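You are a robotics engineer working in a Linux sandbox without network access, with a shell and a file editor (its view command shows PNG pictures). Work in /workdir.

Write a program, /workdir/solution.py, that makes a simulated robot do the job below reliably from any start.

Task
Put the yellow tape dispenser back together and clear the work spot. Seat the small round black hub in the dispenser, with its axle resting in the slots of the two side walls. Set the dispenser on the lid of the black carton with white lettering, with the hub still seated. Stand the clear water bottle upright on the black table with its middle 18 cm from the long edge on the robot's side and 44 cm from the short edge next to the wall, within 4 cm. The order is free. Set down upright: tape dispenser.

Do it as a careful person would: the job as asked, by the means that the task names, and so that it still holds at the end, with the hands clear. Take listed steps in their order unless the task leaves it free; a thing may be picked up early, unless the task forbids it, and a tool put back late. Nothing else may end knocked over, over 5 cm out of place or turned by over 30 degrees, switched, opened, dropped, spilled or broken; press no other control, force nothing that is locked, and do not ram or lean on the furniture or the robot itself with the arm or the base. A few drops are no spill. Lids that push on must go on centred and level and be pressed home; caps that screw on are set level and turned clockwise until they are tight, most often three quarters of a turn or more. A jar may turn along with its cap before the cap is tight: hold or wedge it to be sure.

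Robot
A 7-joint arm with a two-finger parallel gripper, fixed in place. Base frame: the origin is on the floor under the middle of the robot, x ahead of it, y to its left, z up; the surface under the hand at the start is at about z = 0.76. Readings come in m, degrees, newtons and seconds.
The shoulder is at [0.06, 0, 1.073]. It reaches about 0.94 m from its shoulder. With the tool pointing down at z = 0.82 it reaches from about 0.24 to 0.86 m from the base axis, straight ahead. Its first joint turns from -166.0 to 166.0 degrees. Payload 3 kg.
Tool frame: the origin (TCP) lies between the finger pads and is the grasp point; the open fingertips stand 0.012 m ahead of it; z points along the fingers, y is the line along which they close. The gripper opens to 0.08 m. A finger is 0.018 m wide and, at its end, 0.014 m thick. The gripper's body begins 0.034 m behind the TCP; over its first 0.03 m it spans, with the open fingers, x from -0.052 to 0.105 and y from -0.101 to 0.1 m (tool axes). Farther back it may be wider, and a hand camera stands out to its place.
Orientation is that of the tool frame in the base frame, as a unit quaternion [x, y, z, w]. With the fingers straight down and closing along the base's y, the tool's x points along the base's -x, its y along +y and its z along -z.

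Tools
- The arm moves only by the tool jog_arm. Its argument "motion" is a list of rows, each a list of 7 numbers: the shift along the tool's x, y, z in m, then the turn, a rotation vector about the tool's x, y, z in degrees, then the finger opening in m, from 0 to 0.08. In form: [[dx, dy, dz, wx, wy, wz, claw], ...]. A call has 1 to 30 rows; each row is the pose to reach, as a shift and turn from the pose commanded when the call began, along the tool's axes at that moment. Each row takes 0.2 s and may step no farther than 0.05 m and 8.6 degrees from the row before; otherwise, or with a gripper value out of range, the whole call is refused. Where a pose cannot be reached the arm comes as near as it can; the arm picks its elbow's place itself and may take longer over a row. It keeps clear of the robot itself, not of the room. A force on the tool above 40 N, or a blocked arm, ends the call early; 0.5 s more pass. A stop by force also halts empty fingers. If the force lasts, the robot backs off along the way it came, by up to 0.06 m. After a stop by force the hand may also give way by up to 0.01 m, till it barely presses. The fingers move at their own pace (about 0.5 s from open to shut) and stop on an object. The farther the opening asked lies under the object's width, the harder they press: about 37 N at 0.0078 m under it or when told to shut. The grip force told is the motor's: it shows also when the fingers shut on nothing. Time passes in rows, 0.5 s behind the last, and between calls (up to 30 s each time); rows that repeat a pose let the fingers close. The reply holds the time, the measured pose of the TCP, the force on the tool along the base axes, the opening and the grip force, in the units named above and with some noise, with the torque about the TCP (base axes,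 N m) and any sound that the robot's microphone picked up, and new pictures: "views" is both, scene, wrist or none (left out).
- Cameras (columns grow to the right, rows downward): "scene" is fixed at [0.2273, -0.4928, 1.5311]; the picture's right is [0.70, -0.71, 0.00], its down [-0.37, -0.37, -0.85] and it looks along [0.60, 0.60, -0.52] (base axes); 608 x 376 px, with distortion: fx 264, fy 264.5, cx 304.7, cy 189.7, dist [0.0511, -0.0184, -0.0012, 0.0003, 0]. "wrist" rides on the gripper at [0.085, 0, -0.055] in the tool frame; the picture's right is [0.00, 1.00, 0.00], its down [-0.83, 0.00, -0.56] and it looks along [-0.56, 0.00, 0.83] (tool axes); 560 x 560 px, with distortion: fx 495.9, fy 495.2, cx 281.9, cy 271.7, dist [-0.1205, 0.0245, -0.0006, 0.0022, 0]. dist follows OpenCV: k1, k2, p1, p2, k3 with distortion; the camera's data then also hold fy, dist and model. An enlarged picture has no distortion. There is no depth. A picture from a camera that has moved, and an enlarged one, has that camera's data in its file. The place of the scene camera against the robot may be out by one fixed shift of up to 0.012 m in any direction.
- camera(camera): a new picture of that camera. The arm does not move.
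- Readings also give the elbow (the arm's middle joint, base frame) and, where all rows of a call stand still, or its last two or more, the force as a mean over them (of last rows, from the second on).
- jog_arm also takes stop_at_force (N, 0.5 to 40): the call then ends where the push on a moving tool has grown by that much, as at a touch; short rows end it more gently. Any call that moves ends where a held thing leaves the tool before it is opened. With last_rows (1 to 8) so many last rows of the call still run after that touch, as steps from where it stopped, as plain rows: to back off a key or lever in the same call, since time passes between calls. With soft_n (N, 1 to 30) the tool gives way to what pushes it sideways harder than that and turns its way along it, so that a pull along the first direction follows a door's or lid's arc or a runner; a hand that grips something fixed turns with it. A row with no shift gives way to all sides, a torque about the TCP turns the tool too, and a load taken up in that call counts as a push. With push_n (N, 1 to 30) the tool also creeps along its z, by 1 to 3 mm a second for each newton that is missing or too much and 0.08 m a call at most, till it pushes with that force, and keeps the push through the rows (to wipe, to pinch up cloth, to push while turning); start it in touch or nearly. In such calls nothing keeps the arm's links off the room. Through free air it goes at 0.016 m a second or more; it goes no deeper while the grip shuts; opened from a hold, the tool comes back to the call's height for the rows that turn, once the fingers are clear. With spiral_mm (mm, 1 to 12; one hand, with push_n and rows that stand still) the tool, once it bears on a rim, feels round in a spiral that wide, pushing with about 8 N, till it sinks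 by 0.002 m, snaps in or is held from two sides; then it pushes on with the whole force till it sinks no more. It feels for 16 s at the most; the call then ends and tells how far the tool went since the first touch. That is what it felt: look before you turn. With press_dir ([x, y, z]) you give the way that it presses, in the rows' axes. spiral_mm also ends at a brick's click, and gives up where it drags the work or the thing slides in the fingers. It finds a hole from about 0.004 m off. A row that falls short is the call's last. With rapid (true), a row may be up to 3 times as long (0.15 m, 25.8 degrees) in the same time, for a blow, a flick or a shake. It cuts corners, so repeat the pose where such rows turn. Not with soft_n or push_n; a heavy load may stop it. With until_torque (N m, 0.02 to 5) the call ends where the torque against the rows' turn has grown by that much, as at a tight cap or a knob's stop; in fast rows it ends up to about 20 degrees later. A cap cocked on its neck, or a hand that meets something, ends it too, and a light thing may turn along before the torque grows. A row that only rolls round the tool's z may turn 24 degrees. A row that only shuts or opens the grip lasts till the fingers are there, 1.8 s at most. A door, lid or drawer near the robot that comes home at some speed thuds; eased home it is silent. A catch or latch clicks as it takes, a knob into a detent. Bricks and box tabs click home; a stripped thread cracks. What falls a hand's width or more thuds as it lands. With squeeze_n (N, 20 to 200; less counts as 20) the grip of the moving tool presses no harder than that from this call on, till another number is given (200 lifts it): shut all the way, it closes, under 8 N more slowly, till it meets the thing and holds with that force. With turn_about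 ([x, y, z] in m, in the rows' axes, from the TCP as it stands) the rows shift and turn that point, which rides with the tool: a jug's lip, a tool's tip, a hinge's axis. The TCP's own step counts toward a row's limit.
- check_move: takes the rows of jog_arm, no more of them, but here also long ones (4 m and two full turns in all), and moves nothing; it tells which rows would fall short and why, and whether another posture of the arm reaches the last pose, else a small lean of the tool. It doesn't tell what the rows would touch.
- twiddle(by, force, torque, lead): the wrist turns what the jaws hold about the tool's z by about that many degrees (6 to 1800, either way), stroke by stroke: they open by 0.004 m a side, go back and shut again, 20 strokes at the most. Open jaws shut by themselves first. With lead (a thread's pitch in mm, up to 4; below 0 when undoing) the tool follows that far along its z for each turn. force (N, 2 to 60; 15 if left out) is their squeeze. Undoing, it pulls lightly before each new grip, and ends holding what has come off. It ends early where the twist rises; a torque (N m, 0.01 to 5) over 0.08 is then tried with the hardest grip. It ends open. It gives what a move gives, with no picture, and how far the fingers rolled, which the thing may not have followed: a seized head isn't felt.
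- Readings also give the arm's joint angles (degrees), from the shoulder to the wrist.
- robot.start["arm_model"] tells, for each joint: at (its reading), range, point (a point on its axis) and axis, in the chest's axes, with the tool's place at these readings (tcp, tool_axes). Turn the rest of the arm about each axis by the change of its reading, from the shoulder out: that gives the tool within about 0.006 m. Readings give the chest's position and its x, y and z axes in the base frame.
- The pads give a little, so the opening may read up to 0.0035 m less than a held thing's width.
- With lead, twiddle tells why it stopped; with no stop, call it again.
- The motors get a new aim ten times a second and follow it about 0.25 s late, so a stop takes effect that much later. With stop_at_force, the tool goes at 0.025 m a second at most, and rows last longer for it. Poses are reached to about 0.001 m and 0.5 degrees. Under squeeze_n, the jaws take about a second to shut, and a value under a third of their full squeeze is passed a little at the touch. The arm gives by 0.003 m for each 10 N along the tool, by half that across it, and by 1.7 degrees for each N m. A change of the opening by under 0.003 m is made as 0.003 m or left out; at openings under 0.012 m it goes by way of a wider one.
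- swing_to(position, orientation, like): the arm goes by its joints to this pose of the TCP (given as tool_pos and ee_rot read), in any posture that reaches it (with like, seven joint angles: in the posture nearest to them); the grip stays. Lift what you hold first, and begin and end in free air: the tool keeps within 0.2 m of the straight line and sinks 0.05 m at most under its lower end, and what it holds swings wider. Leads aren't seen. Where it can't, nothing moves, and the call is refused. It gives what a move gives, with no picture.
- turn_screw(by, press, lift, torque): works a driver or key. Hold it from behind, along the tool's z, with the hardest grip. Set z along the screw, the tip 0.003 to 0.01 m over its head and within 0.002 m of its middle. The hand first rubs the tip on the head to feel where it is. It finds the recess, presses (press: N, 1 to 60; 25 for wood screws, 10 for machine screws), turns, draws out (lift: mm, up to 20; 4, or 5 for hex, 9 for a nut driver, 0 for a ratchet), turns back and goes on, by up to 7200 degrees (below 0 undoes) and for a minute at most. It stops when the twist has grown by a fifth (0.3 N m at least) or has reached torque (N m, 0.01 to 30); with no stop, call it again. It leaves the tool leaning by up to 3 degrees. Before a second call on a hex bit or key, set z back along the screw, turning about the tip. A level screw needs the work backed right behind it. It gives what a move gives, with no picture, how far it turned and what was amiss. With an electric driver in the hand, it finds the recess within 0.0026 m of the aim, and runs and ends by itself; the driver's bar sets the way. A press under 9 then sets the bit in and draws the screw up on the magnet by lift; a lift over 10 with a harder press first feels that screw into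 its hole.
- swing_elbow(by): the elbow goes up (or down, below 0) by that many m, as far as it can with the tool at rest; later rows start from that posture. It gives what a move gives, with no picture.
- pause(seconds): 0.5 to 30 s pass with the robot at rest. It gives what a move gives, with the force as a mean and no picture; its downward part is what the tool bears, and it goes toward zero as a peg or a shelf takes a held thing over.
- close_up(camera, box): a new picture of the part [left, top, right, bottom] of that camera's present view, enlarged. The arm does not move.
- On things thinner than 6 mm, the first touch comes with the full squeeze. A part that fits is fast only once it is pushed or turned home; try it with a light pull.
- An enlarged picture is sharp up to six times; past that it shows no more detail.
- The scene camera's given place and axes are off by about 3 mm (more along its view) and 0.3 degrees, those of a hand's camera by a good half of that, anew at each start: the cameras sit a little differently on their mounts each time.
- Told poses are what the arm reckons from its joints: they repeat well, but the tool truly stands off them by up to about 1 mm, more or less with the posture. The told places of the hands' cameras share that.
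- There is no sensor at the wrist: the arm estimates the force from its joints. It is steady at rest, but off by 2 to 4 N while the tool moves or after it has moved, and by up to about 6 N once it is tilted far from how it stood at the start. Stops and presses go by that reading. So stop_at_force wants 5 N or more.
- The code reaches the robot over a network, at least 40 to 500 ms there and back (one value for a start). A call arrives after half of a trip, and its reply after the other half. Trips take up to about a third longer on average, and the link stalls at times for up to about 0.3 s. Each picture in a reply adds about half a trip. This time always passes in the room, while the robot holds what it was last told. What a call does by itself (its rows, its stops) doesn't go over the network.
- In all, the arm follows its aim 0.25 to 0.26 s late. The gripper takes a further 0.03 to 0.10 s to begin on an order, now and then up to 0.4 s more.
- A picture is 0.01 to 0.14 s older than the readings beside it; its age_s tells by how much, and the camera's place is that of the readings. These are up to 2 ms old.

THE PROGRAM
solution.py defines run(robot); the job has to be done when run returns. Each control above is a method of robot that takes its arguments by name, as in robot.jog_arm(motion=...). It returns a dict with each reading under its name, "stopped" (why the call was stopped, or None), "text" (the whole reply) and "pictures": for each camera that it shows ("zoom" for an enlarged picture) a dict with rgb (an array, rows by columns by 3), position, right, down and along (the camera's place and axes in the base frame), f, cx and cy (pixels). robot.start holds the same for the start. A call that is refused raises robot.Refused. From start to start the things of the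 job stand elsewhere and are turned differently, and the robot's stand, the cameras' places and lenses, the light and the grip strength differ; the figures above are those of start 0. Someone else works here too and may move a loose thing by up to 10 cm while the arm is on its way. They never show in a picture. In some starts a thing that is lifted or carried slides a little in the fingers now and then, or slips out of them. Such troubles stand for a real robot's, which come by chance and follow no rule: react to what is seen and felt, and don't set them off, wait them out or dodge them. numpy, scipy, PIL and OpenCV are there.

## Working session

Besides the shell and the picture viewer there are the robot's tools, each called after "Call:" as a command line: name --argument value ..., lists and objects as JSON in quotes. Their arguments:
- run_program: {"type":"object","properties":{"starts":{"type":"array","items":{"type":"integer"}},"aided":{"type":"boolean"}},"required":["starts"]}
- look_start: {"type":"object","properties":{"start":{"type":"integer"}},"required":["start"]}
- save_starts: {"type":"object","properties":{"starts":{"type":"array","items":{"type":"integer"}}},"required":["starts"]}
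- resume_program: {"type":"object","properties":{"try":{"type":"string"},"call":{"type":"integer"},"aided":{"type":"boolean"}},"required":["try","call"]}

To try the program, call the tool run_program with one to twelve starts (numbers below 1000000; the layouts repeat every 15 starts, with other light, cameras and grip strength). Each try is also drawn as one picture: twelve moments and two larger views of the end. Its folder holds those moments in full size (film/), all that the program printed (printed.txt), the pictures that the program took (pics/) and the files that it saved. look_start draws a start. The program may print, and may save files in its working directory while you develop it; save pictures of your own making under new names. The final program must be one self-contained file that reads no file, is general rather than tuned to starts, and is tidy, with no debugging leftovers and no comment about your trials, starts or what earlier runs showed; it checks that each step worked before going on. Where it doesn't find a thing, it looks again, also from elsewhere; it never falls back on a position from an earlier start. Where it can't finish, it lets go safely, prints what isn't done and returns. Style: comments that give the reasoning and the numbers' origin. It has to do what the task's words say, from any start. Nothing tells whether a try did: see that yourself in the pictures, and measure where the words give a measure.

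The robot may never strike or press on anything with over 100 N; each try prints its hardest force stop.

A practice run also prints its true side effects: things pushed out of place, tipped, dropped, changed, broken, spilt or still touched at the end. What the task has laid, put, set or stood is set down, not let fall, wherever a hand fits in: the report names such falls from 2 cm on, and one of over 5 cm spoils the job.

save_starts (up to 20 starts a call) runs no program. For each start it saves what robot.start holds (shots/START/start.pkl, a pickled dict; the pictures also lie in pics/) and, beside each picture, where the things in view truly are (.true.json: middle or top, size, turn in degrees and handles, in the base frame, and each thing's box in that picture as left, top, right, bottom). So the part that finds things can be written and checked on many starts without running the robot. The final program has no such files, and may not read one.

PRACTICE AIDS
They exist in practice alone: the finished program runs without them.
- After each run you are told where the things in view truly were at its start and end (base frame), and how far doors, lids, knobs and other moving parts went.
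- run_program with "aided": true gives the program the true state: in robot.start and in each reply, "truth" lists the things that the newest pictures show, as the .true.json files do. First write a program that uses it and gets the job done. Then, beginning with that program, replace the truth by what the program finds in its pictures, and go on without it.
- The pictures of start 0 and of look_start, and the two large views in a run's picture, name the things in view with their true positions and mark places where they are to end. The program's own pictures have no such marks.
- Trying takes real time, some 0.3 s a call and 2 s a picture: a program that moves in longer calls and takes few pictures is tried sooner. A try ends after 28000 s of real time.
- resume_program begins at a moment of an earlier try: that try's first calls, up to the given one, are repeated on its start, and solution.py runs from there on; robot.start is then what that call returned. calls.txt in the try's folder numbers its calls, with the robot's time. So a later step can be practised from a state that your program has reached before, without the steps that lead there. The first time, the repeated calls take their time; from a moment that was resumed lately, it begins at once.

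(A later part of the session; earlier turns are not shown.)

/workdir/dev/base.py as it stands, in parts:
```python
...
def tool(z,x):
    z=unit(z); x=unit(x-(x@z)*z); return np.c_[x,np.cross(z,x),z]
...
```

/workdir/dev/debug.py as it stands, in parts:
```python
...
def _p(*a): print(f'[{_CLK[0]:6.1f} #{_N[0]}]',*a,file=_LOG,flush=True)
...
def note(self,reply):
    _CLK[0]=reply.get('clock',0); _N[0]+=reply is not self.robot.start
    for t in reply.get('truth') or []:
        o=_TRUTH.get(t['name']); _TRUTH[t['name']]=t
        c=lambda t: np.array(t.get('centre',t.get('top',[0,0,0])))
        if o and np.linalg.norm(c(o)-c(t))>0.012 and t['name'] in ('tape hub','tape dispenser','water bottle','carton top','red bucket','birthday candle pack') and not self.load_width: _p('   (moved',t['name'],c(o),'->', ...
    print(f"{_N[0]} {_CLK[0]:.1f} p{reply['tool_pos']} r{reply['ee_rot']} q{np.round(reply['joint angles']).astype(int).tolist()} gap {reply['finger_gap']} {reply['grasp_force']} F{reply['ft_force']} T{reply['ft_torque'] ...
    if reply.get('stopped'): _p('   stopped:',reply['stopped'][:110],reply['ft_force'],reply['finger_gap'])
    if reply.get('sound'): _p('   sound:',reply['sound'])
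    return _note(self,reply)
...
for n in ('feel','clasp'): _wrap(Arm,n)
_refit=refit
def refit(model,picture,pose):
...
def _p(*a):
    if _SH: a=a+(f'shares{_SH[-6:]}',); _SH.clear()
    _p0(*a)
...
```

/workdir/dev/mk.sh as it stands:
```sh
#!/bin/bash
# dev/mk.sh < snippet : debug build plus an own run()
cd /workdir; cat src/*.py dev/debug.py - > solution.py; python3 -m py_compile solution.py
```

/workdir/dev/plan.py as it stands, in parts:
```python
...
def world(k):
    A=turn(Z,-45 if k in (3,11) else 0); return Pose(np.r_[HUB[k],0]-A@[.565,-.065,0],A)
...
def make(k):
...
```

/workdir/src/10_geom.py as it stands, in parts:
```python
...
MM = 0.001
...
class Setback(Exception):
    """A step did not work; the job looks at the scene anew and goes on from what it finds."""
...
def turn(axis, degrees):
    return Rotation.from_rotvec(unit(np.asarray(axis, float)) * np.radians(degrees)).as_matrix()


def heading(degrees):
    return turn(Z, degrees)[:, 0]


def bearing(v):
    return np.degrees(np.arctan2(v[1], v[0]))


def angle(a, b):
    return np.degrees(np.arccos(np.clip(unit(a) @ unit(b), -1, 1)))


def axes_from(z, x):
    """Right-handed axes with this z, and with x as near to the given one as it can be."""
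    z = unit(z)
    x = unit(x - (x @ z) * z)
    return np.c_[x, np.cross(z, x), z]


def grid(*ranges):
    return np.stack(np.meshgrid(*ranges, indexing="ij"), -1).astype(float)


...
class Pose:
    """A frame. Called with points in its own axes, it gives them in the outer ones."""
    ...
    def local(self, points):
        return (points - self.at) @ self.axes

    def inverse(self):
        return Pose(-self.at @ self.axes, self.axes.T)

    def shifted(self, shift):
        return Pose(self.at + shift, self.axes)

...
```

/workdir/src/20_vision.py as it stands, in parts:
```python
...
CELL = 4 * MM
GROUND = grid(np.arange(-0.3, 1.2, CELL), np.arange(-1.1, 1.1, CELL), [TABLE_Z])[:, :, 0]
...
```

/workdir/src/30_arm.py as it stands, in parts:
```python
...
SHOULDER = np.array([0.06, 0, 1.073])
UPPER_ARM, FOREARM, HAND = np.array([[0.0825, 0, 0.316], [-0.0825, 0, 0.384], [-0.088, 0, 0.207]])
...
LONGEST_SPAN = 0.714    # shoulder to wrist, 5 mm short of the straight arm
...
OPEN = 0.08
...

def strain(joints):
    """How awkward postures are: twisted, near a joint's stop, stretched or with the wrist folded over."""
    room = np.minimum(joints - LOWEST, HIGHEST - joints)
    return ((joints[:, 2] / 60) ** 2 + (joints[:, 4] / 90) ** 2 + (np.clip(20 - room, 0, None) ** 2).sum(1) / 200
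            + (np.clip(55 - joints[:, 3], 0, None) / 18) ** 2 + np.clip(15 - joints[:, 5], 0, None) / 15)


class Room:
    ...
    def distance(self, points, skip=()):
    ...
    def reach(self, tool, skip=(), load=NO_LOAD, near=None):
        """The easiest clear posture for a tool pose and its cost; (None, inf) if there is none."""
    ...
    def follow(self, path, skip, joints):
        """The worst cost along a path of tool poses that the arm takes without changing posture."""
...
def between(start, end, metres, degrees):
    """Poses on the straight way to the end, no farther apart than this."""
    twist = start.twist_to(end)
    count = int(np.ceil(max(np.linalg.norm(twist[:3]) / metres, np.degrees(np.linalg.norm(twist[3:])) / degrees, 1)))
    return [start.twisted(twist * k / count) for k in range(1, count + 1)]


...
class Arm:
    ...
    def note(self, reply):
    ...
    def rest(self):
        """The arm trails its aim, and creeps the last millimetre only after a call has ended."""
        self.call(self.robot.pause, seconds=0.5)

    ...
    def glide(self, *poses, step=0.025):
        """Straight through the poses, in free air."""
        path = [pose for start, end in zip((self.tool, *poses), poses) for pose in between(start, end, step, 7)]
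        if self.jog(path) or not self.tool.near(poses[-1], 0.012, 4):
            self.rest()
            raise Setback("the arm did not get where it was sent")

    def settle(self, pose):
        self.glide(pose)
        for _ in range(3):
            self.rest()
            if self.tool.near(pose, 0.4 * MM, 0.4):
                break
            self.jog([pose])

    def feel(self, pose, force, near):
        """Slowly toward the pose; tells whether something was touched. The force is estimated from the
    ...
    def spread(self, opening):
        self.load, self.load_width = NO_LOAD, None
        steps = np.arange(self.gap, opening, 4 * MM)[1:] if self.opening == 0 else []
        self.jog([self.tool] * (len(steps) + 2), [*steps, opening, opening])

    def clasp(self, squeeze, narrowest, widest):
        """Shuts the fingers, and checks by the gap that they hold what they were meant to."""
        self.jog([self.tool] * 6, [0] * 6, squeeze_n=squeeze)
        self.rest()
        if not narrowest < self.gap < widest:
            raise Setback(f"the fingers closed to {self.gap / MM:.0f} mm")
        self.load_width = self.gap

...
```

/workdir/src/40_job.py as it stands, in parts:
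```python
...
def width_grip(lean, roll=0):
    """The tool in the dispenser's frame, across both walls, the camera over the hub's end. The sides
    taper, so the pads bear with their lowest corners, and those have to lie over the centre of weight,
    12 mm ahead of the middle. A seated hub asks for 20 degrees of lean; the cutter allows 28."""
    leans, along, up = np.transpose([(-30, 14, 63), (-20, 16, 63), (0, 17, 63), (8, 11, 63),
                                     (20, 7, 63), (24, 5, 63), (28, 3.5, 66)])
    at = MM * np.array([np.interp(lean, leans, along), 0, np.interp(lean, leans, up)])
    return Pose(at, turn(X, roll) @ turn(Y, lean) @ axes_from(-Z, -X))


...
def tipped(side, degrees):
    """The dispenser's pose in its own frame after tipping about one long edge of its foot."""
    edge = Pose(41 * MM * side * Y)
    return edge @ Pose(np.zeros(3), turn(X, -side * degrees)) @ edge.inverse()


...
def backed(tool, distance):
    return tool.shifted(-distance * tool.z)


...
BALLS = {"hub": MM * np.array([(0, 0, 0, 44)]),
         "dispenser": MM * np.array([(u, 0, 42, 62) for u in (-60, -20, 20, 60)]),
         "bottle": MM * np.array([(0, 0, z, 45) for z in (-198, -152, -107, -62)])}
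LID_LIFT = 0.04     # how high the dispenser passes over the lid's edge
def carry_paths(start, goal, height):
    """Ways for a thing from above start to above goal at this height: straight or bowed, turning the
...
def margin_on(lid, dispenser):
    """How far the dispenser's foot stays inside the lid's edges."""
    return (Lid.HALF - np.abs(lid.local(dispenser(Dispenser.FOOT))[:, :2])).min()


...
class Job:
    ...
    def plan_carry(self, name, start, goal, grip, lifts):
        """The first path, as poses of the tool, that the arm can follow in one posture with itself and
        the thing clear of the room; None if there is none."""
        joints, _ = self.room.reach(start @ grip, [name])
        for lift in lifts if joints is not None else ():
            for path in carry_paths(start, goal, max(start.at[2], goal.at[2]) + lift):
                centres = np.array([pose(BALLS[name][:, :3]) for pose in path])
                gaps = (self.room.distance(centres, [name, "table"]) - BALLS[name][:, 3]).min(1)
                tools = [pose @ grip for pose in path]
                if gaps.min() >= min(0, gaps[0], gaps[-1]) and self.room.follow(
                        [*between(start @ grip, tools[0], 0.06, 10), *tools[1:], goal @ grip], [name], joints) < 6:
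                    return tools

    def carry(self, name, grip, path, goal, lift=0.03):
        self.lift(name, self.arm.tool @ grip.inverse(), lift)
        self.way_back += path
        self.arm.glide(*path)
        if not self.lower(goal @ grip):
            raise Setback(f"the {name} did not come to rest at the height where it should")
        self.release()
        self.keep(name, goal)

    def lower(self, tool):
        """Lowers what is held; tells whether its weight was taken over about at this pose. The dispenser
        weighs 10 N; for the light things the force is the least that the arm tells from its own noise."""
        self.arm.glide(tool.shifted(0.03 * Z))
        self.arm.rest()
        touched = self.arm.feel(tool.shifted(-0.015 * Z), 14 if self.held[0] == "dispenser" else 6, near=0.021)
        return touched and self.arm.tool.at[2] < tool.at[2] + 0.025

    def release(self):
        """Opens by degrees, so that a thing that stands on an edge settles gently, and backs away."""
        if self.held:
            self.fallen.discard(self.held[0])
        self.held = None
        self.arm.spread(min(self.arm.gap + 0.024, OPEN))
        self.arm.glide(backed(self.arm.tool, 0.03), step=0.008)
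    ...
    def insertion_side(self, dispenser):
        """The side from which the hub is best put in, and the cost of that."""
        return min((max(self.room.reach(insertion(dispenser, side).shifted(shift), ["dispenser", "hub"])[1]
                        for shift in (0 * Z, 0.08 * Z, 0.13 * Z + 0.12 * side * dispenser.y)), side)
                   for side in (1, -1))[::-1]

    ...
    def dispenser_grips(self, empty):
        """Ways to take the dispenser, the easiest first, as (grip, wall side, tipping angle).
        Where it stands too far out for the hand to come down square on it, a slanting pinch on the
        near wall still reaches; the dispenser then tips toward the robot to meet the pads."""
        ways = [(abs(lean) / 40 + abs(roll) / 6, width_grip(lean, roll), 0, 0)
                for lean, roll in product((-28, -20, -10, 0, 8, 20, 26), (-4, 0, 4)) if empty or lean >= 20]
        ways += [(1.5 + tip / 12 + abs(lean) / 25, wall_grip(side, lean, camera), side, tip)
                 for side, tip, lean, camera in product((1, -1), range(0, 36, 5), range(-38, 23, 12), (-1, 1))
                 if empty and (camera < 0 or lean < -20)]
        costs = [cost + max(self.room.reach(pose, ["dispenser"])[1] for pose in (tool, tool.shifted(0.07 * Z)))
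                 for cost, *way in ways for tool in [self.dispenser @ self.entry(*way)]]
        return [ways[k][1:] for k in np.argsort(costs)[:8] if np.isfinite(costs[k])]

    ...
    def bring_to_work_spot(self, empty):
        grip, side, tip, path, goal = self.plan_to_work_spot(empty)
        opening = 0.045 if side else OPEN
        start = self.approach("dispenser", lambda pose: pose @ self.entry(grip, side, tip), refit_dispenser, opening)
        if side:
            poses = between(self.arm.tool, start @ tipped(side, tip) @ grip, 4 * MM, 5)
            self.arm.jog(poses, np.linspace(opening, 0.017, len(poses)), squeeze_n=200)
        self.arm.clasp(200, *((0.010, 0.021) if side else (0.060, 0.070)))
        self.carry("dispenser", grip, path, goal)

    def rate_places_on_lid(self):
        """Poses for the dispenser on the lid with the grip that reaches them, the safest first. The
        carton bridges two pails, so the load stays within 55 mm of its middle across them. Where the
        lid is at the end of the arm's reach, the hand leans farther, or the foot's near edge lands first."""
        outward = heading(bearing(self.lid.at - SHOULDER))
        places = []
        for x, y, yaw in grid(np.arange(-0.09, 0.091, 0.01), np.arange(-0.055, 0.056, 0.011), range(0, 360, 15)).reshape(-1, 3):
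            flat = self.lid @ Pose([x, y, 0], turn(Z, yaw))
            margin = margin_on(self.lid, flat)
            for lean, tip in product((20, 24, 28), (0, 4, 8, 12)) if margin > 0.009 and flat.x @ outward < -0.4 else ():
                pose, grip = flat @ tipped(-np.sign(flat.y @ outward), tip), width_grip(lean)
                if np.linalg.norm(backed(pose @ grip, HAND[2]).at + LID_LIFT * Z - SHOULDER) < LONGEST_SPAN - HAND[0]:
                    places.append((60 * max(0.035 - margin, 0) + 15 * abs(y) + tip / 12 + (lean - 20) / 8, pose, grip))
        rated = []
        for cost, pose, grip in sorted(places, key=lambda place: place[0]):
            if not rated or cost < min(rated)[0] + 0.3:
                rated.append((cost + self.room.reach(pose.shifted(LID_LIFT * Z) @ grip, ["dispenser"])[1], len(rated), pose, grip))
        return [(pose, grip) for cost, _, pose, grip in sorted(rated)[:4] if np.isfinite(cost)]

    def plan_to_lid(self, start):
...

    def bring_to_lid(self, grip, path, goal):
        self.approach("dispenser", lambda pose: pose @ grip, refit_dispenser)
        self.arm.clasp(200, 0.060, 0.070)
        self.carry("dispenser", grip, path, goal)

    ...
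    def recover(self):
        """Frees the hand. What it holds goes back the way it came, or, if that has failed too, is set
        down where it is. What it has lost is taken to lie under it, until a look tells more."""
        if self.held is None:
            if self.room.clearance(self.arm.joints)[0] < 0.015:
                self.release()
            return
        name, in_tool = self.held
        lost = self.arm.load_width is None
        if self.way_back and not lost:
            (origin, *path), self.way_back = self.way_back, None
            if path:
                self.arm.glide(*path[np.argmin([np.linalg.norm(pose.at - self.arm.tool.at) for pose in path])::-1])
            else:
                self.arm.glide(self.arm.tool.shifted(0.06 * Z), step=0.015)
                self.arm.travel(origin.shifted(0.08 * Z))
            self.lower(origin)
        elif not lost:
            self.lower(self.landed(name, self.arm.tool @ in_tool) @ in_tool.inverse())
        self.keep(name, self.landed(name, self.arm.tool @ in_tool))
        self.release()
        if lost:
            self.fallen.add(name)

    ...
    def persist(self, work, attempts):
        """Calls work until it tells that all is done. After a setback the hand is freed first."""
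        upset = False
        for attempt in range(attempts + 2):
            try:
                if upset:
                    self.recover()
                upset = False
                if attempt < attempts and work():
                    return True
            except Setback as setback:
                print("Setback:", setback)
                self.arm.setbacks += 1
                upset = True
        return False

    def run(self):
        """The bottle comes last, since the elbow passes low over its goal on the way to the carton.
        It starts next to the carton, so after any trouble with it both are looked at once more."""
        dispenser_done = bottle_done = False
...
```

```bash
cd /workdir; cat > /tmp/exp4.py <<'E'
def run(robot):
    job=Job(robot); arm=job.arm
    D=Pose([0.5575,-0.3366,0.760],turn(Z,164.6))
    arm.spread(OPEN)
    def show(tag):
        r=robot.jog_arm(motion=[[0,0,0,0,0,0,float(arm.opening)]],views='wrist'); arm.note(r)
        tr={x['name']:x for x in r.get('truth') or []}
        print(tag,(D.local(arm.tool.at)*1e3).round(1),arm.gap,r['ft_force'],r['ft_torque'],[(tr[n].get('centre'),tr[n].get('yaw'),tr[n].get('tilt')) for n in ('tape dispenser','tape hub') if n in tr]); return tr
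    for lean,u,z in ((20,3,53),(24,0,57),(16,6.5,51),(12,10,50),(8,13,49.5),(0,19,49),(28,0,63)):
        g=lambda z: D@Pose(MM*np.array([u,0,z]),turn(Y,lean)@axes_from(-Z,-X))
        arm.glide(backed(g(z),0.05)); arm.settle(backed(g(z),0.04))
        t=arm.feel(g(z),6,4*MM); show(f'{lean} {u} {z} touch {t}')
        arm.clasp(200,0.05,0.075)
        arm.glide(g(z+30),step=.012); arm.glide(g(z+130),g(z+130).shifted(0.1*Y),g(z+130),g(z+30)); show('   up')
        arm.feel(g(z-15),14,0.021); arm.spread(OPEN); arm.glide(backed(arm.tool,0.05)); tr=show('   down')
E
dev/mk.sh < /tmp/exp4.py
cat > dev/t7.py <<'E'
from plan import *
k=int(sys.argv[1]); j=make(k); j.places_on_lid=j.rate_places_on_lid(); W=world(k)
print([((j.lid.inverse()@p).at.round(3),round(bearing(p.x))) for p,g in j.places_on_lid])
for y in np.arange(0.35,-0.36,-0.05):
    o=f'{y:5.2f} '
    for x in np.arange(0.42,0.86,0.05):
        best=''
        at=W([x,y,.76]); az=bearing(at-SHOULDER)
        pose=Pose(at,turn(Z,az+180)); spine=pose(np.outer((-0.065,-0.02,0.02,0.065),X))
        bare=map_coordinates(j.bare,(spine-GROUND[0,0]).T[:2]/CELL,order=1).min(); room=j.room.distance(spine+0.02*Z,["dispenser","table"]).min()
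        ins=j.insertion_side(pose)[1] if room>0.05 else np.inf
        pl=ins<9 and j.plan_to_lid(pose) is not None
        o+=f'| b{bare*100:2.0f} r{room*100:2.0f} i{min(ins,9.9):.1f}{"+" if pl else " "}'
    print(o,flush=True)
E
cd dev; time OMP_NUM_THREADS=1 python3 t7.py 0
```

```text
[(array([-0.01,  0.  ,  0.  ]), -135), (array([-0.01,  0.  ,  0.  ]), -135), (array([ 0.   , -0.033,  0.   ]), -165), (array([0., 0., 0.]), -135)]
 0.35 | b 0 r-7 i9.9 | b 0 r-3 i9.9 | b 2 r 0 i9.9 | b 0 r 2 i9.9 | b 1 r 2 i9.9 | b 1 r-1 i9.9 | b 0 r-1 i9.9 | b 1 r 1 i9.9 | b 1 r 2 i9.9 
 0.30 | b 2 r-2 i9.9 | b 5 r 1 i9.9 | b 6 r 4 i9.9 | b 1 r 7 i9.9 | b 2 r 2 i9.9 | b 1 r 0 i9.9 | b 3 r 3 i9.9 | b 4 r 4 i9.9 | b 6 r 6 i9.9 
 0.25 | b 7 r 3 i9.9 | b 7 r 6 i0.3 | b 4 r 8 i0.2 | b 2 r 9 i0.2 | b 3 r 6 i0.2+| b 4 r 6 i0.1+| b 5 r 8 i0.1+| b 4 r 9 i9.9 | b 8 r11 i9.9 
 0.20 | b 5 r 8 i0.4 | b 2 r11 i0.3+| b 1 r13 i0.2+| b 0 r13 i0.2+| b 0 r11 i0.2+| b 0 r11 i0.2+| b 0 r12 i0.1+| b 1 r14 i9.9 | b 5 r15 i9.9 
 0.15 | b 5 r14 i0.3 | b 1 r16 i0.3 | b 0 r17 i0.3+| b 0 r16 i0.2+| b 0 r16 i0.2+| b 0 r16 i0.2+| b 0 r18 i0.1+| b 1 r19 i0.5+| b 4 r20 i9.9 
 0.10 | b 4 r16 i0.3 | b 0 r14 i0.3 | b 1 r13 i0.3+| b 2 r12 i0.2+| b 1 r11 i0.2+| b 1 r12 i0.2+| b 0 r14 i0.1+| b 3 r17 i0.2+| b 5 r21 i9.9 
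 0.05 | b 7 r11 i0.3 | b 6 r 9 i0.4 | b 6 r 8 i0.3 | b 3 r 7 i0.2+| b 0 r 7 i0.2+| b 0 r 8 i0.2+| b 1 r10 i0.1+| b 1 r14 i0.1+| b 4 r18 i9.9 
 0.00 | b 7 r 6 i0.4 | b 3 r 3 i9.9 | b 3 r 3 i9.9 | b 3 r 3 i9.9 | b 2 r 3 i9.9 | b 2 r 4 i9.9 | b 0 r 7 i0.1+| b 0 r11 i0.1+| b 0 r16 i9.9 
-0.05 | b 5 r 4 i9.9 | b 0 r-1 i9.9 | b 1 r-2 i9.9 | b 0 r-2 i9.9 | b 0 r-2 i9.9 | b 0 r 1 i9.9 | b 0 r 5 i0.1+| b 0 r10 i0.1+| b 0 r15 i9.9 
-0.10 | b 6 r 6 i0.3 | b 2 r 2 i9.9 | b 1 r 1 i9.9 | b 0 r-1 i9.9 | b 0 r-1 i9.9 | b 0 r 1 i9.9 | b 0 r 5 i0.1+| b 0 r10 i0.2+| b 0 r15 i9.9 
-0.15 | b10 r10 i0.3 | b 7 r 7 i0.3 | b 6 r 5 i0.3 | b 4 r 4 i9.9 | b 3 r 3 i9.9 | b 1 r 4 i9.9 | b 0 r 8 i0.1+| b 0 r12 i0.5+| b 0 r16 i9.9 
-0.20 | b14 r15 i0.4 | b13 r12 i0.3+| b10 r10 i0.2+| b 9 r 8 i0.2+| b 7 r 7 i0.2+| b 3 r 8 i0.2+| b 1 r11 i0.1+| b 0 r14 i9.9 | b 0 r19 i9.9 
-0.25 | b11 r19 i0.3 | b12 r17 i0.3+| b12 r14 i0.2+| b12 r13 i0.2+| b10 r12 i0.2+| b 7 r13 i0.1+| b 4 r15 i0.1+| b 1 r18 i9.9 | b 0 r21 i9.9 
-0.30 | b 6 r23 i0.3 | b 6 r21 i0.2+| b 6 r18 i0.2+| b 7 r17 i0.2+| b 6 r16 i0.2+| b 3 r17 i0.1+| b 0 r19 i0.5+| b 2 r22 i9.9 | b 0 r25 i9.9 
-0.35 | b 0 r27 i0.2+| b 1 r24 i0.2+| b 1 r22 i0.2+| b 1 r21 i0.2+| b 2 r21 i0.1+| b 0 r22 i0.1+| b 0 r23 i9.9 | b 0 r26 i9.9 | b 1 r28 i9.9 
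real	0m7.149s
user	0m6.946s
sys	0m0.131s
```

Call:
resume_program --try "034_start53" --call 128 --aided true

```text
start 53: the program ran to its end; ended at 416 s after 145 calls; force stops 0; side effects: none; picture: runs/038_start53/film.png
truly, at the start (base frame, m): tape hub middle [0.565, -0.115, 0.781], turned 120.0 degrees; tape dispenser middle [0.85, 0.151, 0.811], turned -13.0 degrees; carton top top [0.719, 0.498, 1.034], turned 90.0 degrees; water bottle middle [0.722, 0.311, 0.878], turned 38.0 degrees; black work table top [0.61, -0.237, 0.76], turned 90.0 degrees
truly, at the end (base frame, m): tape hub middle [0.593, -0.346, 0.833], turned -16.0 degrees; tape dispenser middle [0.561, -0.337, 0.811], turned -106.0 degrees; water bottle middle [0.722, 0.311, 0.878], turned 38.0 degrees; black work table top [0.61, -0.237, 0.76], turned 90.0 degrees; front old tape scrap middle [0.534, -0.291, 0.788], turned -16.0 degrees
 90)]
   up [-0.1 -0.  86.6] 0.0655 [0.7, 0.2, -7.8] [0.03, 0.08, -0.17] [([0.558, -0.336, 0.84], -105.0, 7), ([0.588, -0.344, 0.866], -15.0, 90)]
   down [ 20.   -0.2 103.5] 0.0778 [1.7, -0.5, -0.5] [0.08, 0.27, 0.0] [([0.559, -0.336, 0.811], -105.0, 0), ([0.591, -0.344, 0.833], -15.0, 90)]
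16 6.5 51 touch False [ 6.6  0.4 51. ] 0.0778 [1.3, 1.1, 0.9] [0.0, 0.3, -0.08] [([0.559, -0.336, 0.811], -105.0, 0), ([0.591, -0.344, 0.833], -15.0, 90)]
   up [ 6.4  0.2 81.1] 0.0673 [1.2, 0.8, -7.1] [-0.07, 0.26, -0.03] [([0.56, -0.337, 0.841], -106.0, 2), ([0.592, -0.345, 0.862], -16.0, 91)]
   down [20.6  0.5 98.1] 0.0792 [1.3, 1.2, 0.7] [-0.11, 0.28, -0.06] [([0.56, -0.337, 0.811], -106.0, 0), ([0.592, -0.346, 0.833], -16.0, 90)]
12 10 50 touch False [ 9.   0.1 50.5] 0.0792 [0.6, -0.1, 1.1] [0.13, 0.22, -0.04] [([0.56, -0.337, 0.811], -106.0, 0), ([0.592, -0.346, 0.833], -16.0, 90)]
   up [ 9.3 -0.7 80.2] 0.0673 [0.9, 0.6, -7.6] [-0.09, 0.27, -0.02] [([0.56, -0.337, 0.84], -106.0, 3), ([0.595, -0.345, 0.86], -16.0, 90)]
   down [20.4 -0.3 99.3] 0.0792 [0.5, -0.1, -0.3] [0.03, 0.2, 0.08] [([0.56, -0.337, 0.811], -106.0, 0), ([0.593, -0.346, 0.833], -16.0, 90)]
8 13 49.5 touch False [13.6  0.3 49.5] 0.0792 [0.8, -0.3, 1.4] [0.12, 0.19, 0.02] [([0.56, -0.337, 0.811], -106.0, 0), ([0.593, -0.346, 0.833], -16.0, 90)]
   up [13.1 -0.8 79.6] 0.0673 [0.4, 0.0, -7.7] [0.09, 0.13, -0.04] [([0.561, -0.337, 0.84], -106.0, 2), ([0.595, -0.346, 0.861], -16.0, 90)]
   down [20.   0.3 98.6] 0.0792 [0.4, -0.4, -0.4] [0.09, 0.14, 0.03] [([0.561, -0.337, 0.811], -106.0, 0), ([0.594, -0.346, 0.833], -16.0, 90)]
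0 19 49 touch False [18.5 -0.3 48.5] 0.0792 [-0.2, -0.1, 1.7] [0.11, 0.07, 0.09] [([0.561, -0.337, 0.811], -106.0, 0), ([0.594, -0.346, 0.833], -16.0, 90)]
   up [18.8  0.1 79.6] 0.0677 [0.0, -1.2, -7.7] [0.27, 0.13, -0.08] [([0.561, -0.338, 0.841], -106.0, 1), ([0.595, -0.346, 0.863], -16.0, 90)]
   down [19.3 -0.5 98.1] 0.0796 [0.7, 0.2, 0.7] [0.05, 0.17, -0.06] [([0.561, -0.338, 0.811], -106.0, 0), ([0.594, -0.346, 0.833], -16.0, 90)]
28 0 63 touch False [ 0.7  0.2 63. ] 0.0796 [0.0, 0.7, 1.2] [-0.07, 0.23, -0.02] [([0.561, -0.338, 0.811], -106.0, 0), ([0.594, -0.346, 0.833], -16.0, 90)]
   up [-0.4  0.5 93.4] 0.0637 [1.7, 0.8, -7.7] [0.02, 0.39, -0.03] [([0.562, -0.338, 0.841], -106.0, 1), ([0.594, -0.346, 0.864], -16.0, 90)]
   down [ 23.3  -0.2 106.7] 0.0799 [1.5, -0.3, 0.4] [-0.03, 0.24, -0.04] [([0.561, -0.337, 0.811], -106.0, 0), ([0.593, -0.346, 0.833], -16.0, 90)]
```

```bash
cd /workdir; head -6 runs/038_start53/printed.txt; cat > dev/t8.py <<'E'
from plan import *
import plan
for k in range(15):
    j=make(k); o=f'L{k} {j.lid.at.round(3)} '
    outward = heading(bearing(j.lid.at - SHOULDER))
    for lean,u,z in ((0,19,49),(8,13,49.5),(12,10,50),(16,7.5,51),(20,4,54),(24,3,60),(28,3,64)):
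        grip=Pose(MM*np.array([u,0,z]),turn(Y,lean)@axes_from(-Z,-X)); best=(np.inf,)
        for x, y, yaw in grid(np.arange(-0.09, 0.091, 0.01), np.arange(-0.055, 0.056, 0.022), range(0, 360, 15)).reshape(-1, 3):
            flat = j.lid @ Pose([x, y, 0], turn(Z, yaw)); margin = margin_on(j.lid, flat)
            for tip in (0,4,8,12) if margin > 0.009 and flat.x @ outward < -0.4 else ():
                pose=flat @ tipped(-np.sign(flat.y @ outward), tip)
                c=60 * max(0.035 - margin, 0) + 15 * abs(y) + tip / 12
                if c<best[0] and np.linalg.norm(backed(pose @ grip, HAND[2]).at + LID_LIFT * Z - SHOULDER) < LONGEST_SPAN - HAND[0]:
                    c+=j.room.reach(pose.shifted(LID_LIFT * Z) @ grip, ["dispenser"])[1]
                    if c<best[0]: best=c,margin,tip
        o+=f'| {lean}: '+(f'{best[0]:.1f} m{best[1]*1e3:.0f} t{best[2]} ' if len(best)>1 else '- ')
    print(o,flush=True)
E
cd dev; time OMP_NUM_THREADS=1 python3 t8.py
```

```text
20 3 53 touch False [ 3.6 -0.4 53.4] 0.0781 [0.8, 0.3, 1.6] [0.04, 0.21, -0.12] [([0.558, -0.337, 0.811], -106.0, 0), ([0.59, -0.345, 0.833], -16.0, 90)]
   up [ 2.6 -0.6 83.3] 0.0666 [0.4, 0.0, -8.8] [0.01, 0.18, -0.11] [([0.56, -0.336, 0.841], -105.0, 1), ([0.591, -0.344, 0.863], -15.0, 90)]
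   down [ 20.3   0.7 100. ] 0.0788 [1.4, 0.8, 0.6] [-0.03, 0.35, -0.07] [([0.559, -0.337, 0.811], -106.0, 0), ([0.59, -0.345, 0.833], -16.0, 90)]
24 0 57 touch False [-0.1  0.2 57.9] 0.0788 [1.5, 0.4, 1.4] [-0.1, 0.38, -0.1] [([0.559, -0.337, 0.811], -106.0, 0), ([0.59, -0.345, 0.833], -16.0, 90)]
   up [-0.1 -0.  86.6] 0.0655 [0.7, 0.2, -7.8] [0.03, 0.08, -0.17] [([0.558, -0.336, 0.84], -105.0, 7), ([0.588, -0.344, 0.866], -15.0, 90)]
   down [ 20.   -0.2 103.5] 0.0778 [1.7, -0.5, -0.5] [0.08, 0.27, 0.0] [([0.559, -0.336, 0.811], -105.0, 0), ([0.591, -0.344, 0.833], -15.0, 90)]
L0 [0.719 0.546 1.034] | 0: 3.3 m15 t12 | 8: 2.1 m31 t12 | 12: 1.8 m31 t8 | 16: 1.5 m31 t4 | 20: 1.3 m41 t4 | 24: 0.8 m34 t0 | 28: 0.2 m34 t0 
L1 [0.719 0.496 1.034] | 0: 1.8 m34 t12 | 8: 1.2 m31 t0 | 12: 0.9 m34 t0 | 16: 0.3 m34 t0 | 20: 0.2 m34 t0 | 24: 0.2 m34 t0 | 28: 0.2 m34 t0 
L2 [0.719 0.446 1.034] | 0: 1.0 m34 t8 | 8: 0.3 m34 t0 | 12: 0.2 m41 t0 | 16: 0.2 m41 t0 | 20: 0.2 m41 t0 | 24: 0.2 m41 t0 | 28: 0.2 m34 t0 
L3 [ 0.895 -0.122  1.034] | 0: 2.9 m21 t12 | 8: 1.8 m31 t8 | 12: 1.5 m31 t4 | 16: 1.1 m31 t0 | 20: 0.7 m34 t0 | 24: 0.3 m34 t0 | 28: 0.2 m34 t0 
L4 [0.769 0.546 1.034] | 0: - | 8: 5.7 m14 t12 | 12: 4.7 m22 t12 | 16: 3.5 m11 t12 | 20: 2.9 m21 t12 | 24: 2.2 m31 t12 | 28: 1.9 m31 t8 
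L5 [0.719 0.596 1.034] | 0: - | 8: - | 12: 3.5 m11 t12 | 16: 2.8 m21 t12 | 20: 2.2 m31 t12 | 24: 2.0 m41 t12 | 28: 1.7 m41 t8 
L6 [0.719 0.446 1.034] | 0: 1.0 m34 t8 | 8: 0.3 m34 t0 | 12: 0.2 m41 t0 | 16: 0.2 m41 t0 | 20: 0.2 m41 t0 | 24: 0.2 m41 t0 | 28: 0.2 m34 t0 
L7 [0.769 0.596 1.034] | 0: - | 8: - | 12: - | 16: - | 20: - | 24: 5.5 m14 t12 | 28: 3.7 m11 t12 
L8 [0.719 0.496 1.034] | 0: 1.8 m34 t12 | 8: 1.2 m31 t0 | 12: 0.9 m34 t0 | 16: 0.3 m34 t0 | 20: 0.2 m34 t0 | 24: 0.2 m34 t0 | 28: 0.2 m34 t0 
L9 [0.719 0.446 1.034] | 0: 1.0 m34 t8 | 8: 0.3 m34 t0 | 12: 0.2 m41 t0 | 16: 0.2 m41 t0 | 20: 0.2 m41 t0 | 24: 0.2 m41 t0 | 28: 0.2 m34 t0 
L10 [0.719 0.496 1.034] | 0: 1.8 m34 t12 | 8: 1.2 m31 t0 | 12: 0.9 m34 t0 | 16: 0.3 m34 t0 | 20: 0.2 m34 t0 | 24: 0.2 m34 t0 | 28: 0.2 m34 t0 
L11 [ 0.93  -0.158  1.034] | 0: 5.3 m14 t12 | 8: 3.9 m22 t12 | 12: 3.5 m11 t12 | 16: 2.8 m21 t12 | 20: 2.2 m31 t12 | 24: 1.9 m31 t8 | 28: 1.5 m31 t4 
L12 [0.769 0.546 1.034] | 0: - | 8: 5.7 m14 t12 | 12: 4.7 m22 t12 | 16: 3.5 m11 t12 | 20: 2.9 m21 t12 | 24: 2.2 m31 t12 | 28: 1.9 m31 t8 
L13 [0.719 0.596 1.034] | 0: - | 8: - | 12: 3.5 m11 t12 | 16: 2.8 m21 t12 | 20: 2.2 m31 t12 | 24: 2.0 m41 t12 | 28: 1.7 m41 t8 
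L14 [0.719 0.596 1.034] | 0: - | 8: - | 12: 3.5 m11 t12 | 16: 2.8 m21 t12 | 20: 2.2 m31 t12 | 24: 2.0 m41 t12 | 28: 1.7 m41 t8 
real	0m17.626s
user	0m17.218s
sys	0m0.116s
```

```bash
cd /workdir; ls -l --time-style=full-iso runs/03[5-8]*/printed.txt | cut -c25-; for r in 022_start51 022_start52 034_start58 022_start47 034_start55; do echo $r; grep -A9 "> bring_to_lid" runs/$r/log.txt | grep -E "approach|clasp" | cut -c1-120; done
cat > /tmp/exp5.py <<'E'
def run(robot):
    job=Job(robot); arm=job.arm
    def show(tag,reply):
        t={x['name']:x for x in reply.get('truth') or []}
        d=t.get('tape dispenser')
        print(tag,f"t{reply['clock']:.1f} gap{reply['finger_gap']*1e3:.1f} f{reply['grasp_force']}",
              d and ((np.array(d['centre'])-arm.tool.at)@turn(Z,bearing(arm.tool.x))*1e3).round(1),d and (d.get('yaw'),d.get('tilt')),reply.get('stopped'))
    arm.spread(OPEN)
    lean=round(angle(arm.tool.z,-Z)/4)*4
    D=arm.tool@width_grip(lean).inverse(); D=Pose(np.r_[D.at[:2],.76],turn(Z,bearing(D.x)))
    arm.settle(D@Pose(MM*np.array([5,0,53]),turn(Y,20)@axes_from(-Z,-X))); arm.clasp(200,0.05,0.075); arm.load_width=None
    start=arm.tool; up=start.shifted(0.04*Z)
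    side=Pose(SHOULDER,turn(Z,24))@Pose(-SHOULDER)@up
    way=[up]+[side,up]*8
    path=between(start,up,.012,7)+[p for a,b in zip(way,way[1:]) for p in between(a,b,.025,7)]
    last=None
    for k in range(0,len(path),6):
        rows=[]
        for pose in path[k:k+6]:
            step=arm.tool.inverse()@pose
            rows.append([*step.at.tolist(),*Rotation.from_matrix(step.axes).as_rotvec(degrees=True).tolist(),0.0])
        r=robot.jog_arm(motion=rows); arm.note(r)
        if last is None or abs(arm.gap-last)>0.0003:
            r2=robot.camera(camera='wrist'); r['truth']=r2.get('truth'); show(k,r); last=arm.gap
        if r['finger_gap']<0.03 or r['stopped']: break
    print('end',k,len(path))
E
dev/mk.sh < /tmp/exp5.py
```

```text
 1038 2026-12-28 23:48:58.752997950 +0000 runs/035_start55/printed.txt
  721 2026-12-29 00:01:41.137030106 +0000 runs/036_start55/printed.txt
  972 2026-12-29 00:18:05.617071630 +0000 runs/037_start53/printed.txt
 3088 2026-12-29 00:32:55.921109182 +0000 runs/038_start53/printed.txt
022_start51
[ 228.3 #131]   approach [ 530.6 -370.2  760.7] az140.8 zt0.0@162  
[ 231.7 #133]   clasp None  | q[ -38   28   -1  131   -6    2 -174] gap 0.0634 F[2.4 1.1 2.4] z 0.8243
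022_start52
[ 205.6 #121]   approach [ 617.9 -229.2  760.7] az157.2 zt0.0@-172  
[ 208.8 #123]   clasp None  | q[ -22   29   -2  132   -4  -10 -175] gap 0.063 F[-3.4 -3.3  2.4] z 0.8269
034_start58
[ 266.6 #164]   approach [ 614.2 -224.7  760. ] az158.1 zt0.0@110  
[ 269.8 #166]   clasp None  | q[ -23   28    1  131   -3    2 -178] gap 0.0637 F[1.3 1.4 0.8] z 0.8231
022_start47
[ 342.1 #231]   approach [ 533.1 -371.6  760.8] az141.8 zt0.0@76  
[ 345.1 #233]   clasp None  | q[ -38   28    0  130    0    2 -180] gap 0.0635 F[0.2 2.  0.6] z 0.8239
034_start55
[ 211.0 #125]   approach [ 556.2 -335.   760.5] az145.3 zt0.0@163  
[ 214.2 #127]   clasp None  | q[ -34   28    0  131   -3    2 -177] gap 0.0636 F[-1.8  0.1 -0.3] z 0.8236
```

Call:
resume_program --try "034_start55" --call 125 --aided true

```text
start 55: the program ran to its end; ended at 225 s after 12 calls; force stops 0; side effects: none; picture: runs/039_start55/film.png
truly, at the start (base frame, m): tape hub middle [0.565, -0.115, 0.781], turned 120.0 degrees; tape dispenser middle [0.896, 0.192, 0.811], turned 115.0 degrees; carton top top [0.719, 0.498, 1.034], turned 90.0 degrees; water bottle middle [0.722, 0.311, 0.878], turned 38.0 degrees; black work table top [0.61, -0.237, 0.76], turned 90.0 degrees; bucket lid middle [0.406, 0.403, 1.038], turned 90.0 degrees; red bucket middle [0.406, 0.403, 0.888], turned 90.0 degrees
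truly, at the end (base frame, m): tape hub middle [0.604, -0.334, 0.833], turned -26.0 degrees; dispenser hub seat top [0.604, -0.335, 0.796], turned -116.0 degrees; tape dispenser middle [0.574, -0.32, 0.811], turned -116.0 degrees; black work table top [0.61, -0.237, 0.76], turned 90.0 degrees; front old tape scrap middle [0.556, -0.27, 0.788], turned -26.0 degrees; rear old tape scrap middle [0.615, -0.381, 0.79], turned 154.0 degrees; spare flowered rag middle [0.763, -0.521, 0.767], its own corners [[0.777, -0.379, 0.761], [0.705, -0.529, 0.762], [0.742, -0.659, 0.762], [0.795, -0.506, 0.785]], 41% lying open; fondant heart middle [0.874, -0.222, 0.761], turned -175.0 degrees; cake scraper middle [0.897, -0.364, 0.762], turned 90.0 degrees; birthday candle pack middle [0.617, 0.108, 0.769], turned 90.0 degrees
0 t224.3 gap0.0 f21.4 [ 16.   -7.1 -46.6] (-116.0, 0) stopped in row 6: the held thing left the tool; the commanded pose is now the measured one
end 0 164
```

```bash
cd /workdir; cp -r src src_bak_0050; python3 - <<'E'
import re
p='src/40_job.py'; s=open(p).read()
def rep(a,b):
    global s
    assert s.count(a)==1,(s.count(a),a)
    s=s.replace(a,b)
rep('''    """The tool in the dispenser's frame, across both walls, the camera over the hub's end. The sides
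    taper, so the pads bear with their lowest corners, and those have to lie over the centre of weight,
    12 mm ahead of the middle. A seated hub asks for 20 degrees of lean; the cutter allows 28."""
    leans, along, up = np.transpose([(-30, 14, 63), (-20, 16, 63), (0, 17, 63), (8, 11, 63),
                                     (20, 7, 63), (24, 5, 63), (28, 3.5, 66)])
''','''    """The tool in the dispenser's frame, across both walls, the camera over the hub's end. The sides
    taper, so the pads bear with their lowest corners. Those have to lie over the centre of weight, 12 mm
    ahead of the middle, and low, so that the dispenser may slide without being lost. The table holds
    the lowest grips that leave the hand about 3 mm from a seated hub and from the cutter (felt out)."""
    leans, along, up = np.transpose([(-30, 14, 63), (-20, 16, 63), (0, 19, 52), (12, 11.5, 51), (16, 8.3, 51),
                                     (20, 5, 53), (24, 3.5, 58), (28, 3, 64)])
''')
rep('''        """The first path, as poses of the tool, that the arm can follow in one posture with itself and
        the thing clear of the room; None if there is none."""
        joints, _ = self.room.reach(start @ grip, [name])
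        for lift in lifts if joints is not None else ():
            for path in carry_paths(start, goal, max(start.at[2], goal.at[2]) + lift):
                centres = np.array([pose(BALLS[name][:, :3]) for pose in path])
                gaps = (self.room.distance(centres, [name, "table"]) - BALLS[name][:, 3]).min(1)
                tools = [pose @ grip for pose in path]
                if gaps.min() >= min(0, gaps[0], gaps[-1]) and self.room.follow(
                        [*between(start @ grip, tools[0], 0.06, 10), *tools[1:], goal @ grip], [name], joints) < 6:
                    return tools

    def carry(self, name, grip, path, goal, lift=0.03):
        self.lift(name, self.arm.tool @ grip.inverse(), lift)
        self.way_back += path
        self.arm.glide(*path)
        if not self.lower(goal @ grip):
''','''        """The first path, as poses of the tool, that the arm can follow in one posture with itself and
        the thing clear of the room; None if there is none. To keep the way short, a climb is spread
        over the stretch that stays 10 cm off everything, as far as a loose thing may have been moved."""
        joints, _ = self.room.reach(start @ grip, [name])
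        climb = max(goal.at[2] - start.at[2], 0)
        for lift in lifts if joints is not None else ():
            for path in carry_paths(start, goal, start.at[2] + climb + lift):
                centres = np.array([pose(BALLS[name][:, :3]) for pose in path])
                high, low = ((self.room.distance(centres - below * Z, [name, "table"]) - BALLS[name][:, 3]).min(1)
                             for below in (0, climb))
                belows = np.r_[np.linspace(climb, 0, np.argmin(low > 0.1)), np.zeros(len(path))]
                tools = [pose.shifted(-below * Z) @ grip for pose, below in zip(path, belows)]
                tools[:1] = between(start @ grip, tools[0], 0.06, 10)
                if high.min() >= min(0, high[0], high[-1]) and self.room.follow([*tools, goal @ grip], [name], joints) < 6:
                    return tools

    def sunk(self):
        """How far the load has slid down in the fingers: the dispenser narrows by 0.32 mm for each mm."""
        return max(self.arm.load_width - self.arm.gap, 0) / 0.32

    def convey(self, path):
        """Goes along the path in short legs, higher by as much as the load has sunk, and feels after
        each how it sits. If it slides while the start is still nearer than the end, a new grip is safer."""
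        for first in range(0, len(path), 2):
            if self.way_back:
                if self.sunk() > 8 * MM and first < len(path) / 2:
                    raise Setback(f"the {self.held[0]} slides in the fingers")
                self.way_back += path[first:first + 2]
            self.arm.glide(*(pose.shifted(self.sunk() * Z) for pose in path[first:first + 2]))

    def carry(self, name, grip, path, goal, lift=0.03):
        self.lift(name, self.arm.tool @ grip.inverse(), lift)
        self.convey(path)
        if not self.lower(goal @ grip):
''')
rep('''        self.arm.glide(tool.shifted(0.03 * Z))
        self.arm.rest()
''','''        tool = tool.shifted(self.sunk() * Z)
        self.arm.glide(tool.shifted(0.03 * Z))
        self.arm.rest()
''')
rep("product((-28, -20, -10, 0, 8, 20, 26), (-4, 0, 4)) if empty or lean >= 20]","product((-28, -20, -10, 0, 12, 20, 26), (-4, 0, 4)) if empty or lean > 0]")
rep("((0.010, 0.021) if side else (0.060, 0.070))","((0.010, 0.021) if side else (0.060, 0.072))")
rep("self.arm.clasp(200, 0.060, 0.070)","self.arm.clasp(200, 0.060, 0.072)")
rep('''        lid is at the end of the arm's reach, the hand leans farther, or the foot's near edge lands first."""
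        outward = heading(bearing(self.lid.at - SHOULDER))
        places = []
        for x, y, yaw in grid(np.arange(-0.09, 0.091, 0.01), np.arange(-0.055, 0.056, 0.011), range(0, 360, 15)).reshape(-1, 3):
            flat = self.lid @ Pose([x, y, 0], turn(Z, yaw))
            margin = margin_on(self.lid, flat)
            for lean, tip in product((20, 24, 28), (0, 4, 8, 12)) if margin > 0.009 and flat.x @ outward < -0.4 else ():
                pose, grip = flat @ tipped(-np.sign(flat.y @ outward), tip), width_grip(lean)
                if np.linalg.norm(backed(pose @ grip, HAND[2]).at + LID_LIFT * Z - SHOULDER) < LONGEST_SPAN - HAND[0]:
                    places.append((60 * max(0.035 - margin, 0) + 15 * abs(y) + tip / 12 + (lean - 20) / 8, pose, grip))
        rated = []
        for cost, pose, grip in sorted(places, key=lambda place: place[0]):
            if not rated or cost < min(rated)[0] + 0.3:
                rated.append((cost + self.room.reach(pose.shifted(LID_LIFT * Z) @ grip, ["dispenser"])[1], len(rated), pose, grip))
''','''        lid is at the end of the arm's reach, the foot's near edge lands first, or the hand leans farther,
        which costs depth of grip."""
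        outward = heading(bearing(self.lid.at - SHOULDER))
        grips = [width_grip(lean) for lean in (16, 20, 24, 28)]
        places = []
        for x, y, yaw in product(MM * np.arange(-90, 91, 10), MM * np.arange(-55, 56, 11), range(0, 360, 15)):
            flat = self.lid @ Pose([x, y, 0], turn(Z, yaw))
            margin = margin_on(self.lid, flat)
            for tip in (0, 4, 8, 12) if margin > 0.009 and flat.x @ outward < -0.4 else ():
                pose = flat @ tipped(-np.sign(flat.y @ outward), tip)
                places += [(60 * max(0.035 - margin, 0) + 15 * abs(y) + tip / 12 + 220 * grip.at[2], pose, grip)
                           for grip in grips if within_span(pose.shifted(LID_LIFT * Z) @ grip)]
        rated = []
        for cost, pose, grip in sorted(places, key=lambda place: place[0]):
            if not rated or cost < min(rated)[0] + 0.3:
                cost += self.room.reach(pose.shifted(LID_LIFT * Z) @ grip, ["dispenser"])[1]
                rated.append((cost, len(rated), pose, grip))
''')
rep('''                self.arm.glide(*path[np.argmin([np.linalg.norm(pose.at - self.arm.tool.at) for pose in path])::-1])
''','''                self.convey(path[np.argmin([np.linalg.norm(pose.at - self.arm.tool.at) for pose in path])::-1])
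''')
rep('''        """Calls work until it tells that all is done. After a setback the hand is freed first."""
        upset = False
        for attempt in range(attempts + 2):
            try:
                if upset:
                    self.recover()
                upset = False
                if attempt < attempts and work():
                    return True
            except Setback as setback:
                print("Setback:", setback)
                self.arm.setbacks += 1
                upset = True
        return False
''','''        """Calls work until it tells that all is done. After a setback the hand is freed first.
        The same setback four times in a row is taken to mean that the work can't be done."""
        troubles = []
        for attempt in range(attempts + 2):
            try:
                if troubles:
                    self.recover()
                if attempt >= attempts or troubles[-4:] == troubles[-1:] * 4 != []:
                    break
                if work():
                    return True
                troubles = []
            except Setback as setback:
                print("Setback:", setback)
                self.arm.setbacks += 1
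                troubles.append(str(setback))
        return False
''')
open(p,'w').write(s)
p='src/30_arm.py'; s=open(p).read()
rep('''def strain(joints):''','''def within_span(tool):
    """A quick test that rules out most poses beyond the arm's reach."""
    return np.linalg.norm(tool(-HAND[2] * Z) - SHOULDER) < LONGEST_SPAN + abs(HAND[0])


def strain(joints):''')
open(p,'w').write(s)
p='dev/debug.py'; s=open(p).read()
rep("""        if o and np.linalg.norm(c(o)-c(t))>0.012 and t['name'] in ('tape hub','tape dispenser','water bottle','carton top','red bucket','birthday candle pack') and not self.load_width:""",
"""        if o and np.linalg.norm(c(o)-c(t))>0.012 and not any(w in t['name'] for w in ('crumb','scrap','seat','cap','fondant','petal')) and not (self.load_width and t['name'] in ('tape hub','tape dispenser','water bottle')):""")
rep("_refit=refit","""_sunk=Job.sunk
def sunk(self,last=[0]):
    r=_sunk(self)
    if abs(r-last[0])>0.0015 and r>0.001: _p('   sunk',round(r*1e3,1),'z',self.arm.tool.at.round(3))
    last[0]=r; return r
Job.sunk=sunk
_refit=refit""")
open(p,'w').write(s)
E
cd dev; time OMP_NUM_THREADS=1 python3 t6.py
```

```text
L0 rate 1.0s inplace True ins 0.9 | lid [-10. -55.] 180 tip 4 lean 16 margin 31 n13 q0 [  2.  55.  -8.  73. -12.  54. -76.] q1 [  39.   44.   -1.   50.   -7.   72. -140.] 1s
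L1 rate 0.7s inplace False | side 0 tip 0 lean -0 roll 0 h 0.810 n12 spot [ 557. -336.] 146 r0.60 ins 0.2 | lid [-10.   0.] -135 tip 0 lean 16 margin 32 n18 q0 [ -34.   29.   -0.  128.    0.    7. -180.] q1 [  37.   44.   -1.   50.    3.   70. -189.] 2s
L2 rate 0.6s inplace False | side -1 tip 25 lean -2 roll 0 h 0.827 n21 spot [ 533. -369.] 142 r0.60 ins 0.2 | lid [0. 0.] 180 tip 0 lean 16 margin 41 n18 q0 [ -38.   29.   -0.  128.    0.    7. -180.] q1 [  39.   40.   -4.   56.   -7.   71. -142.] 2s
L3 rate 1.0s inplace False | side -1 tip 15 lean -2 roll 0 h 0.821 n22 spot [ 185. -587.] 102 r0.60 ins 0.2 | lid [-10.   0.] -135 tip 0 lean 20 margin 32 n18 q0 [-115.   36.   31.  123.  -68.   14. -129.] q1 [  -9.   49.    1.   43.    3.   69. -189.] 2s
L4 rate 0.7s inplace False | side 0 tip 0 lean 12 roll 0 h 0.810 n9 spot [ 599. -263.] 154 r0.60 ins 0.2 | lid [-20. -56.] 180 tip 12 lean 20 margin 21 n17 q0 [ -63.   36.   31.  123.  -68.   14. -129.] q1 [  37.   46.   -3.   48.   -0.   63. -142.] 2s
L5 rate 0.7s inplace True ins 0.1 | lid [-10. -56.] 180 tip 12 lean 20 margin 31 n25 q0 [-8. 73. 12. 43.  9. 61. 98.] q1 [  40.   45.   -0.   49.   -4.   63. -136.] 1s
L6 rate 0.7s inplace False | side 1 tip 5 lean -2 roll 0 h 0.814 n14 spot [ 533. -369.] 142 r0.60 ins 0.2 | lid [0. 0.] 180 tip 0 lean 16 margin 41 n18 q0 [ -38.   29.   -0.  128.    0.    7. -180.] q1 [  39.   40.   -4.   56.   -7.   71. -142.] 2s
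L7 rate 0.6s inplace False | side -1 tip 10 lean 10 roll 0 h 0.857 n24 spot [ 616. -225.] 158 r0.60 ins 0.2 | lid [-30. -56.] 180 tip 12 lean 28 margin 11 n17 q0 [ -67.   39.   38.  121.  -96.   14. -106.] q1 [  41.   49.   -3.   43.   -8.   59. -135.] 4s
L8 rate 0.7s inplace False | side 0 tip 0 lean 12 roll 0 h 0.850 n23 spot [ 557. -336.] 146 r0.60 ins 0.2 | lid [-10.   0.] -135 tip 0 lean 16 margin 32 n18 q0 [ -34.   29.   -0.  128.    0.    7. -180.] q1 [  37.   44.   -1.   50.    3.   70. -189.] 2s
L9 rate 0.7s inplace False | side -1 tip 10 lean -2 roll 0 h 0.817 n22 spot [ 533. -369.] 142 r0.60 ins 0.2 | lid [0. 0.] 180 tip 0 lean 16 margin 41 n18 q0 [ -38.   29.   -0.  128.    0.    7. -180.] q1 [  39.   40.   -4.   56.   -7.   71. -142.] 2s
L10 rate 0.6s inplace False | side 0 tip 0 lean -28 roll 0 h 0.810 n14 spot [ 557. -336.] 146 r0.60 ins 0.2 | lid [-10.   0.] -135 tip 0 lean 16 margin 32 n18 q0 [ -34.   29.   -0.  128.    0.    7. -180.] q1 [  37.   44.   -1.   50.    3.   70. -189.] 2s
L11 rate 0.8s inplace False | side 0 tip 0 lean -0 roll 0 h 0.810 n13 spot [ 225. -577.] 106 r0.60 ins 0.2 | lid [-10. -56.] 180 tip 12 lean 20 margin 31 n17 q0 [-111.   36.   31.  123.  -68.   14. -129.] q1 [ -14.   46.    2.   48.   -2.   63. -146.] 3s
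L12 rate 0.7s inplace False | side 0 tip 0 lean 20 roll 0 h 0.810 n9 spot [ 599. -263.] 154 r0.60 ins 0.2 | lid [-20. -56.] 180 tip 12 lean 20 margin 21 n17 q0 [ -63.   36.   31.  123.  -68.   14. -129.] q1 [  37.   46.   -3.   48.   -0.   63. -142.] 2s
L13 rate 0.7s inplace False | side 0 tip 0 lean -0 roll -4 h 0.810 n11 spot [ 616. -225.] 158 r0.60 ins 0.2 | lid [-10. -56.] 180 tip 12 lean 20 margin 31 n17 q0 [ -59.   36.   31.  123.  -68.   14. -129.] q1 [  40.   45.   -0.   49.   -4.   63. -136.] 2s
L14 rate 0.6s inplace False | side 1 tip 0 lean -2 roll 0 h 0.810 n9 spot [ 616. -225.] 158 r0.60 ins 0.2 | lid [-10. -56.] 180 tip 12 lean 20 margin 31 n17 q0 [ -59.   36.   31.  123.  -68.   14. -129.] q1 [  40.   45.   -0.   49.   -4.   63. -136.] 1s
real	0m8.109s
user	0m14.841s
sys	0m0.209s
```

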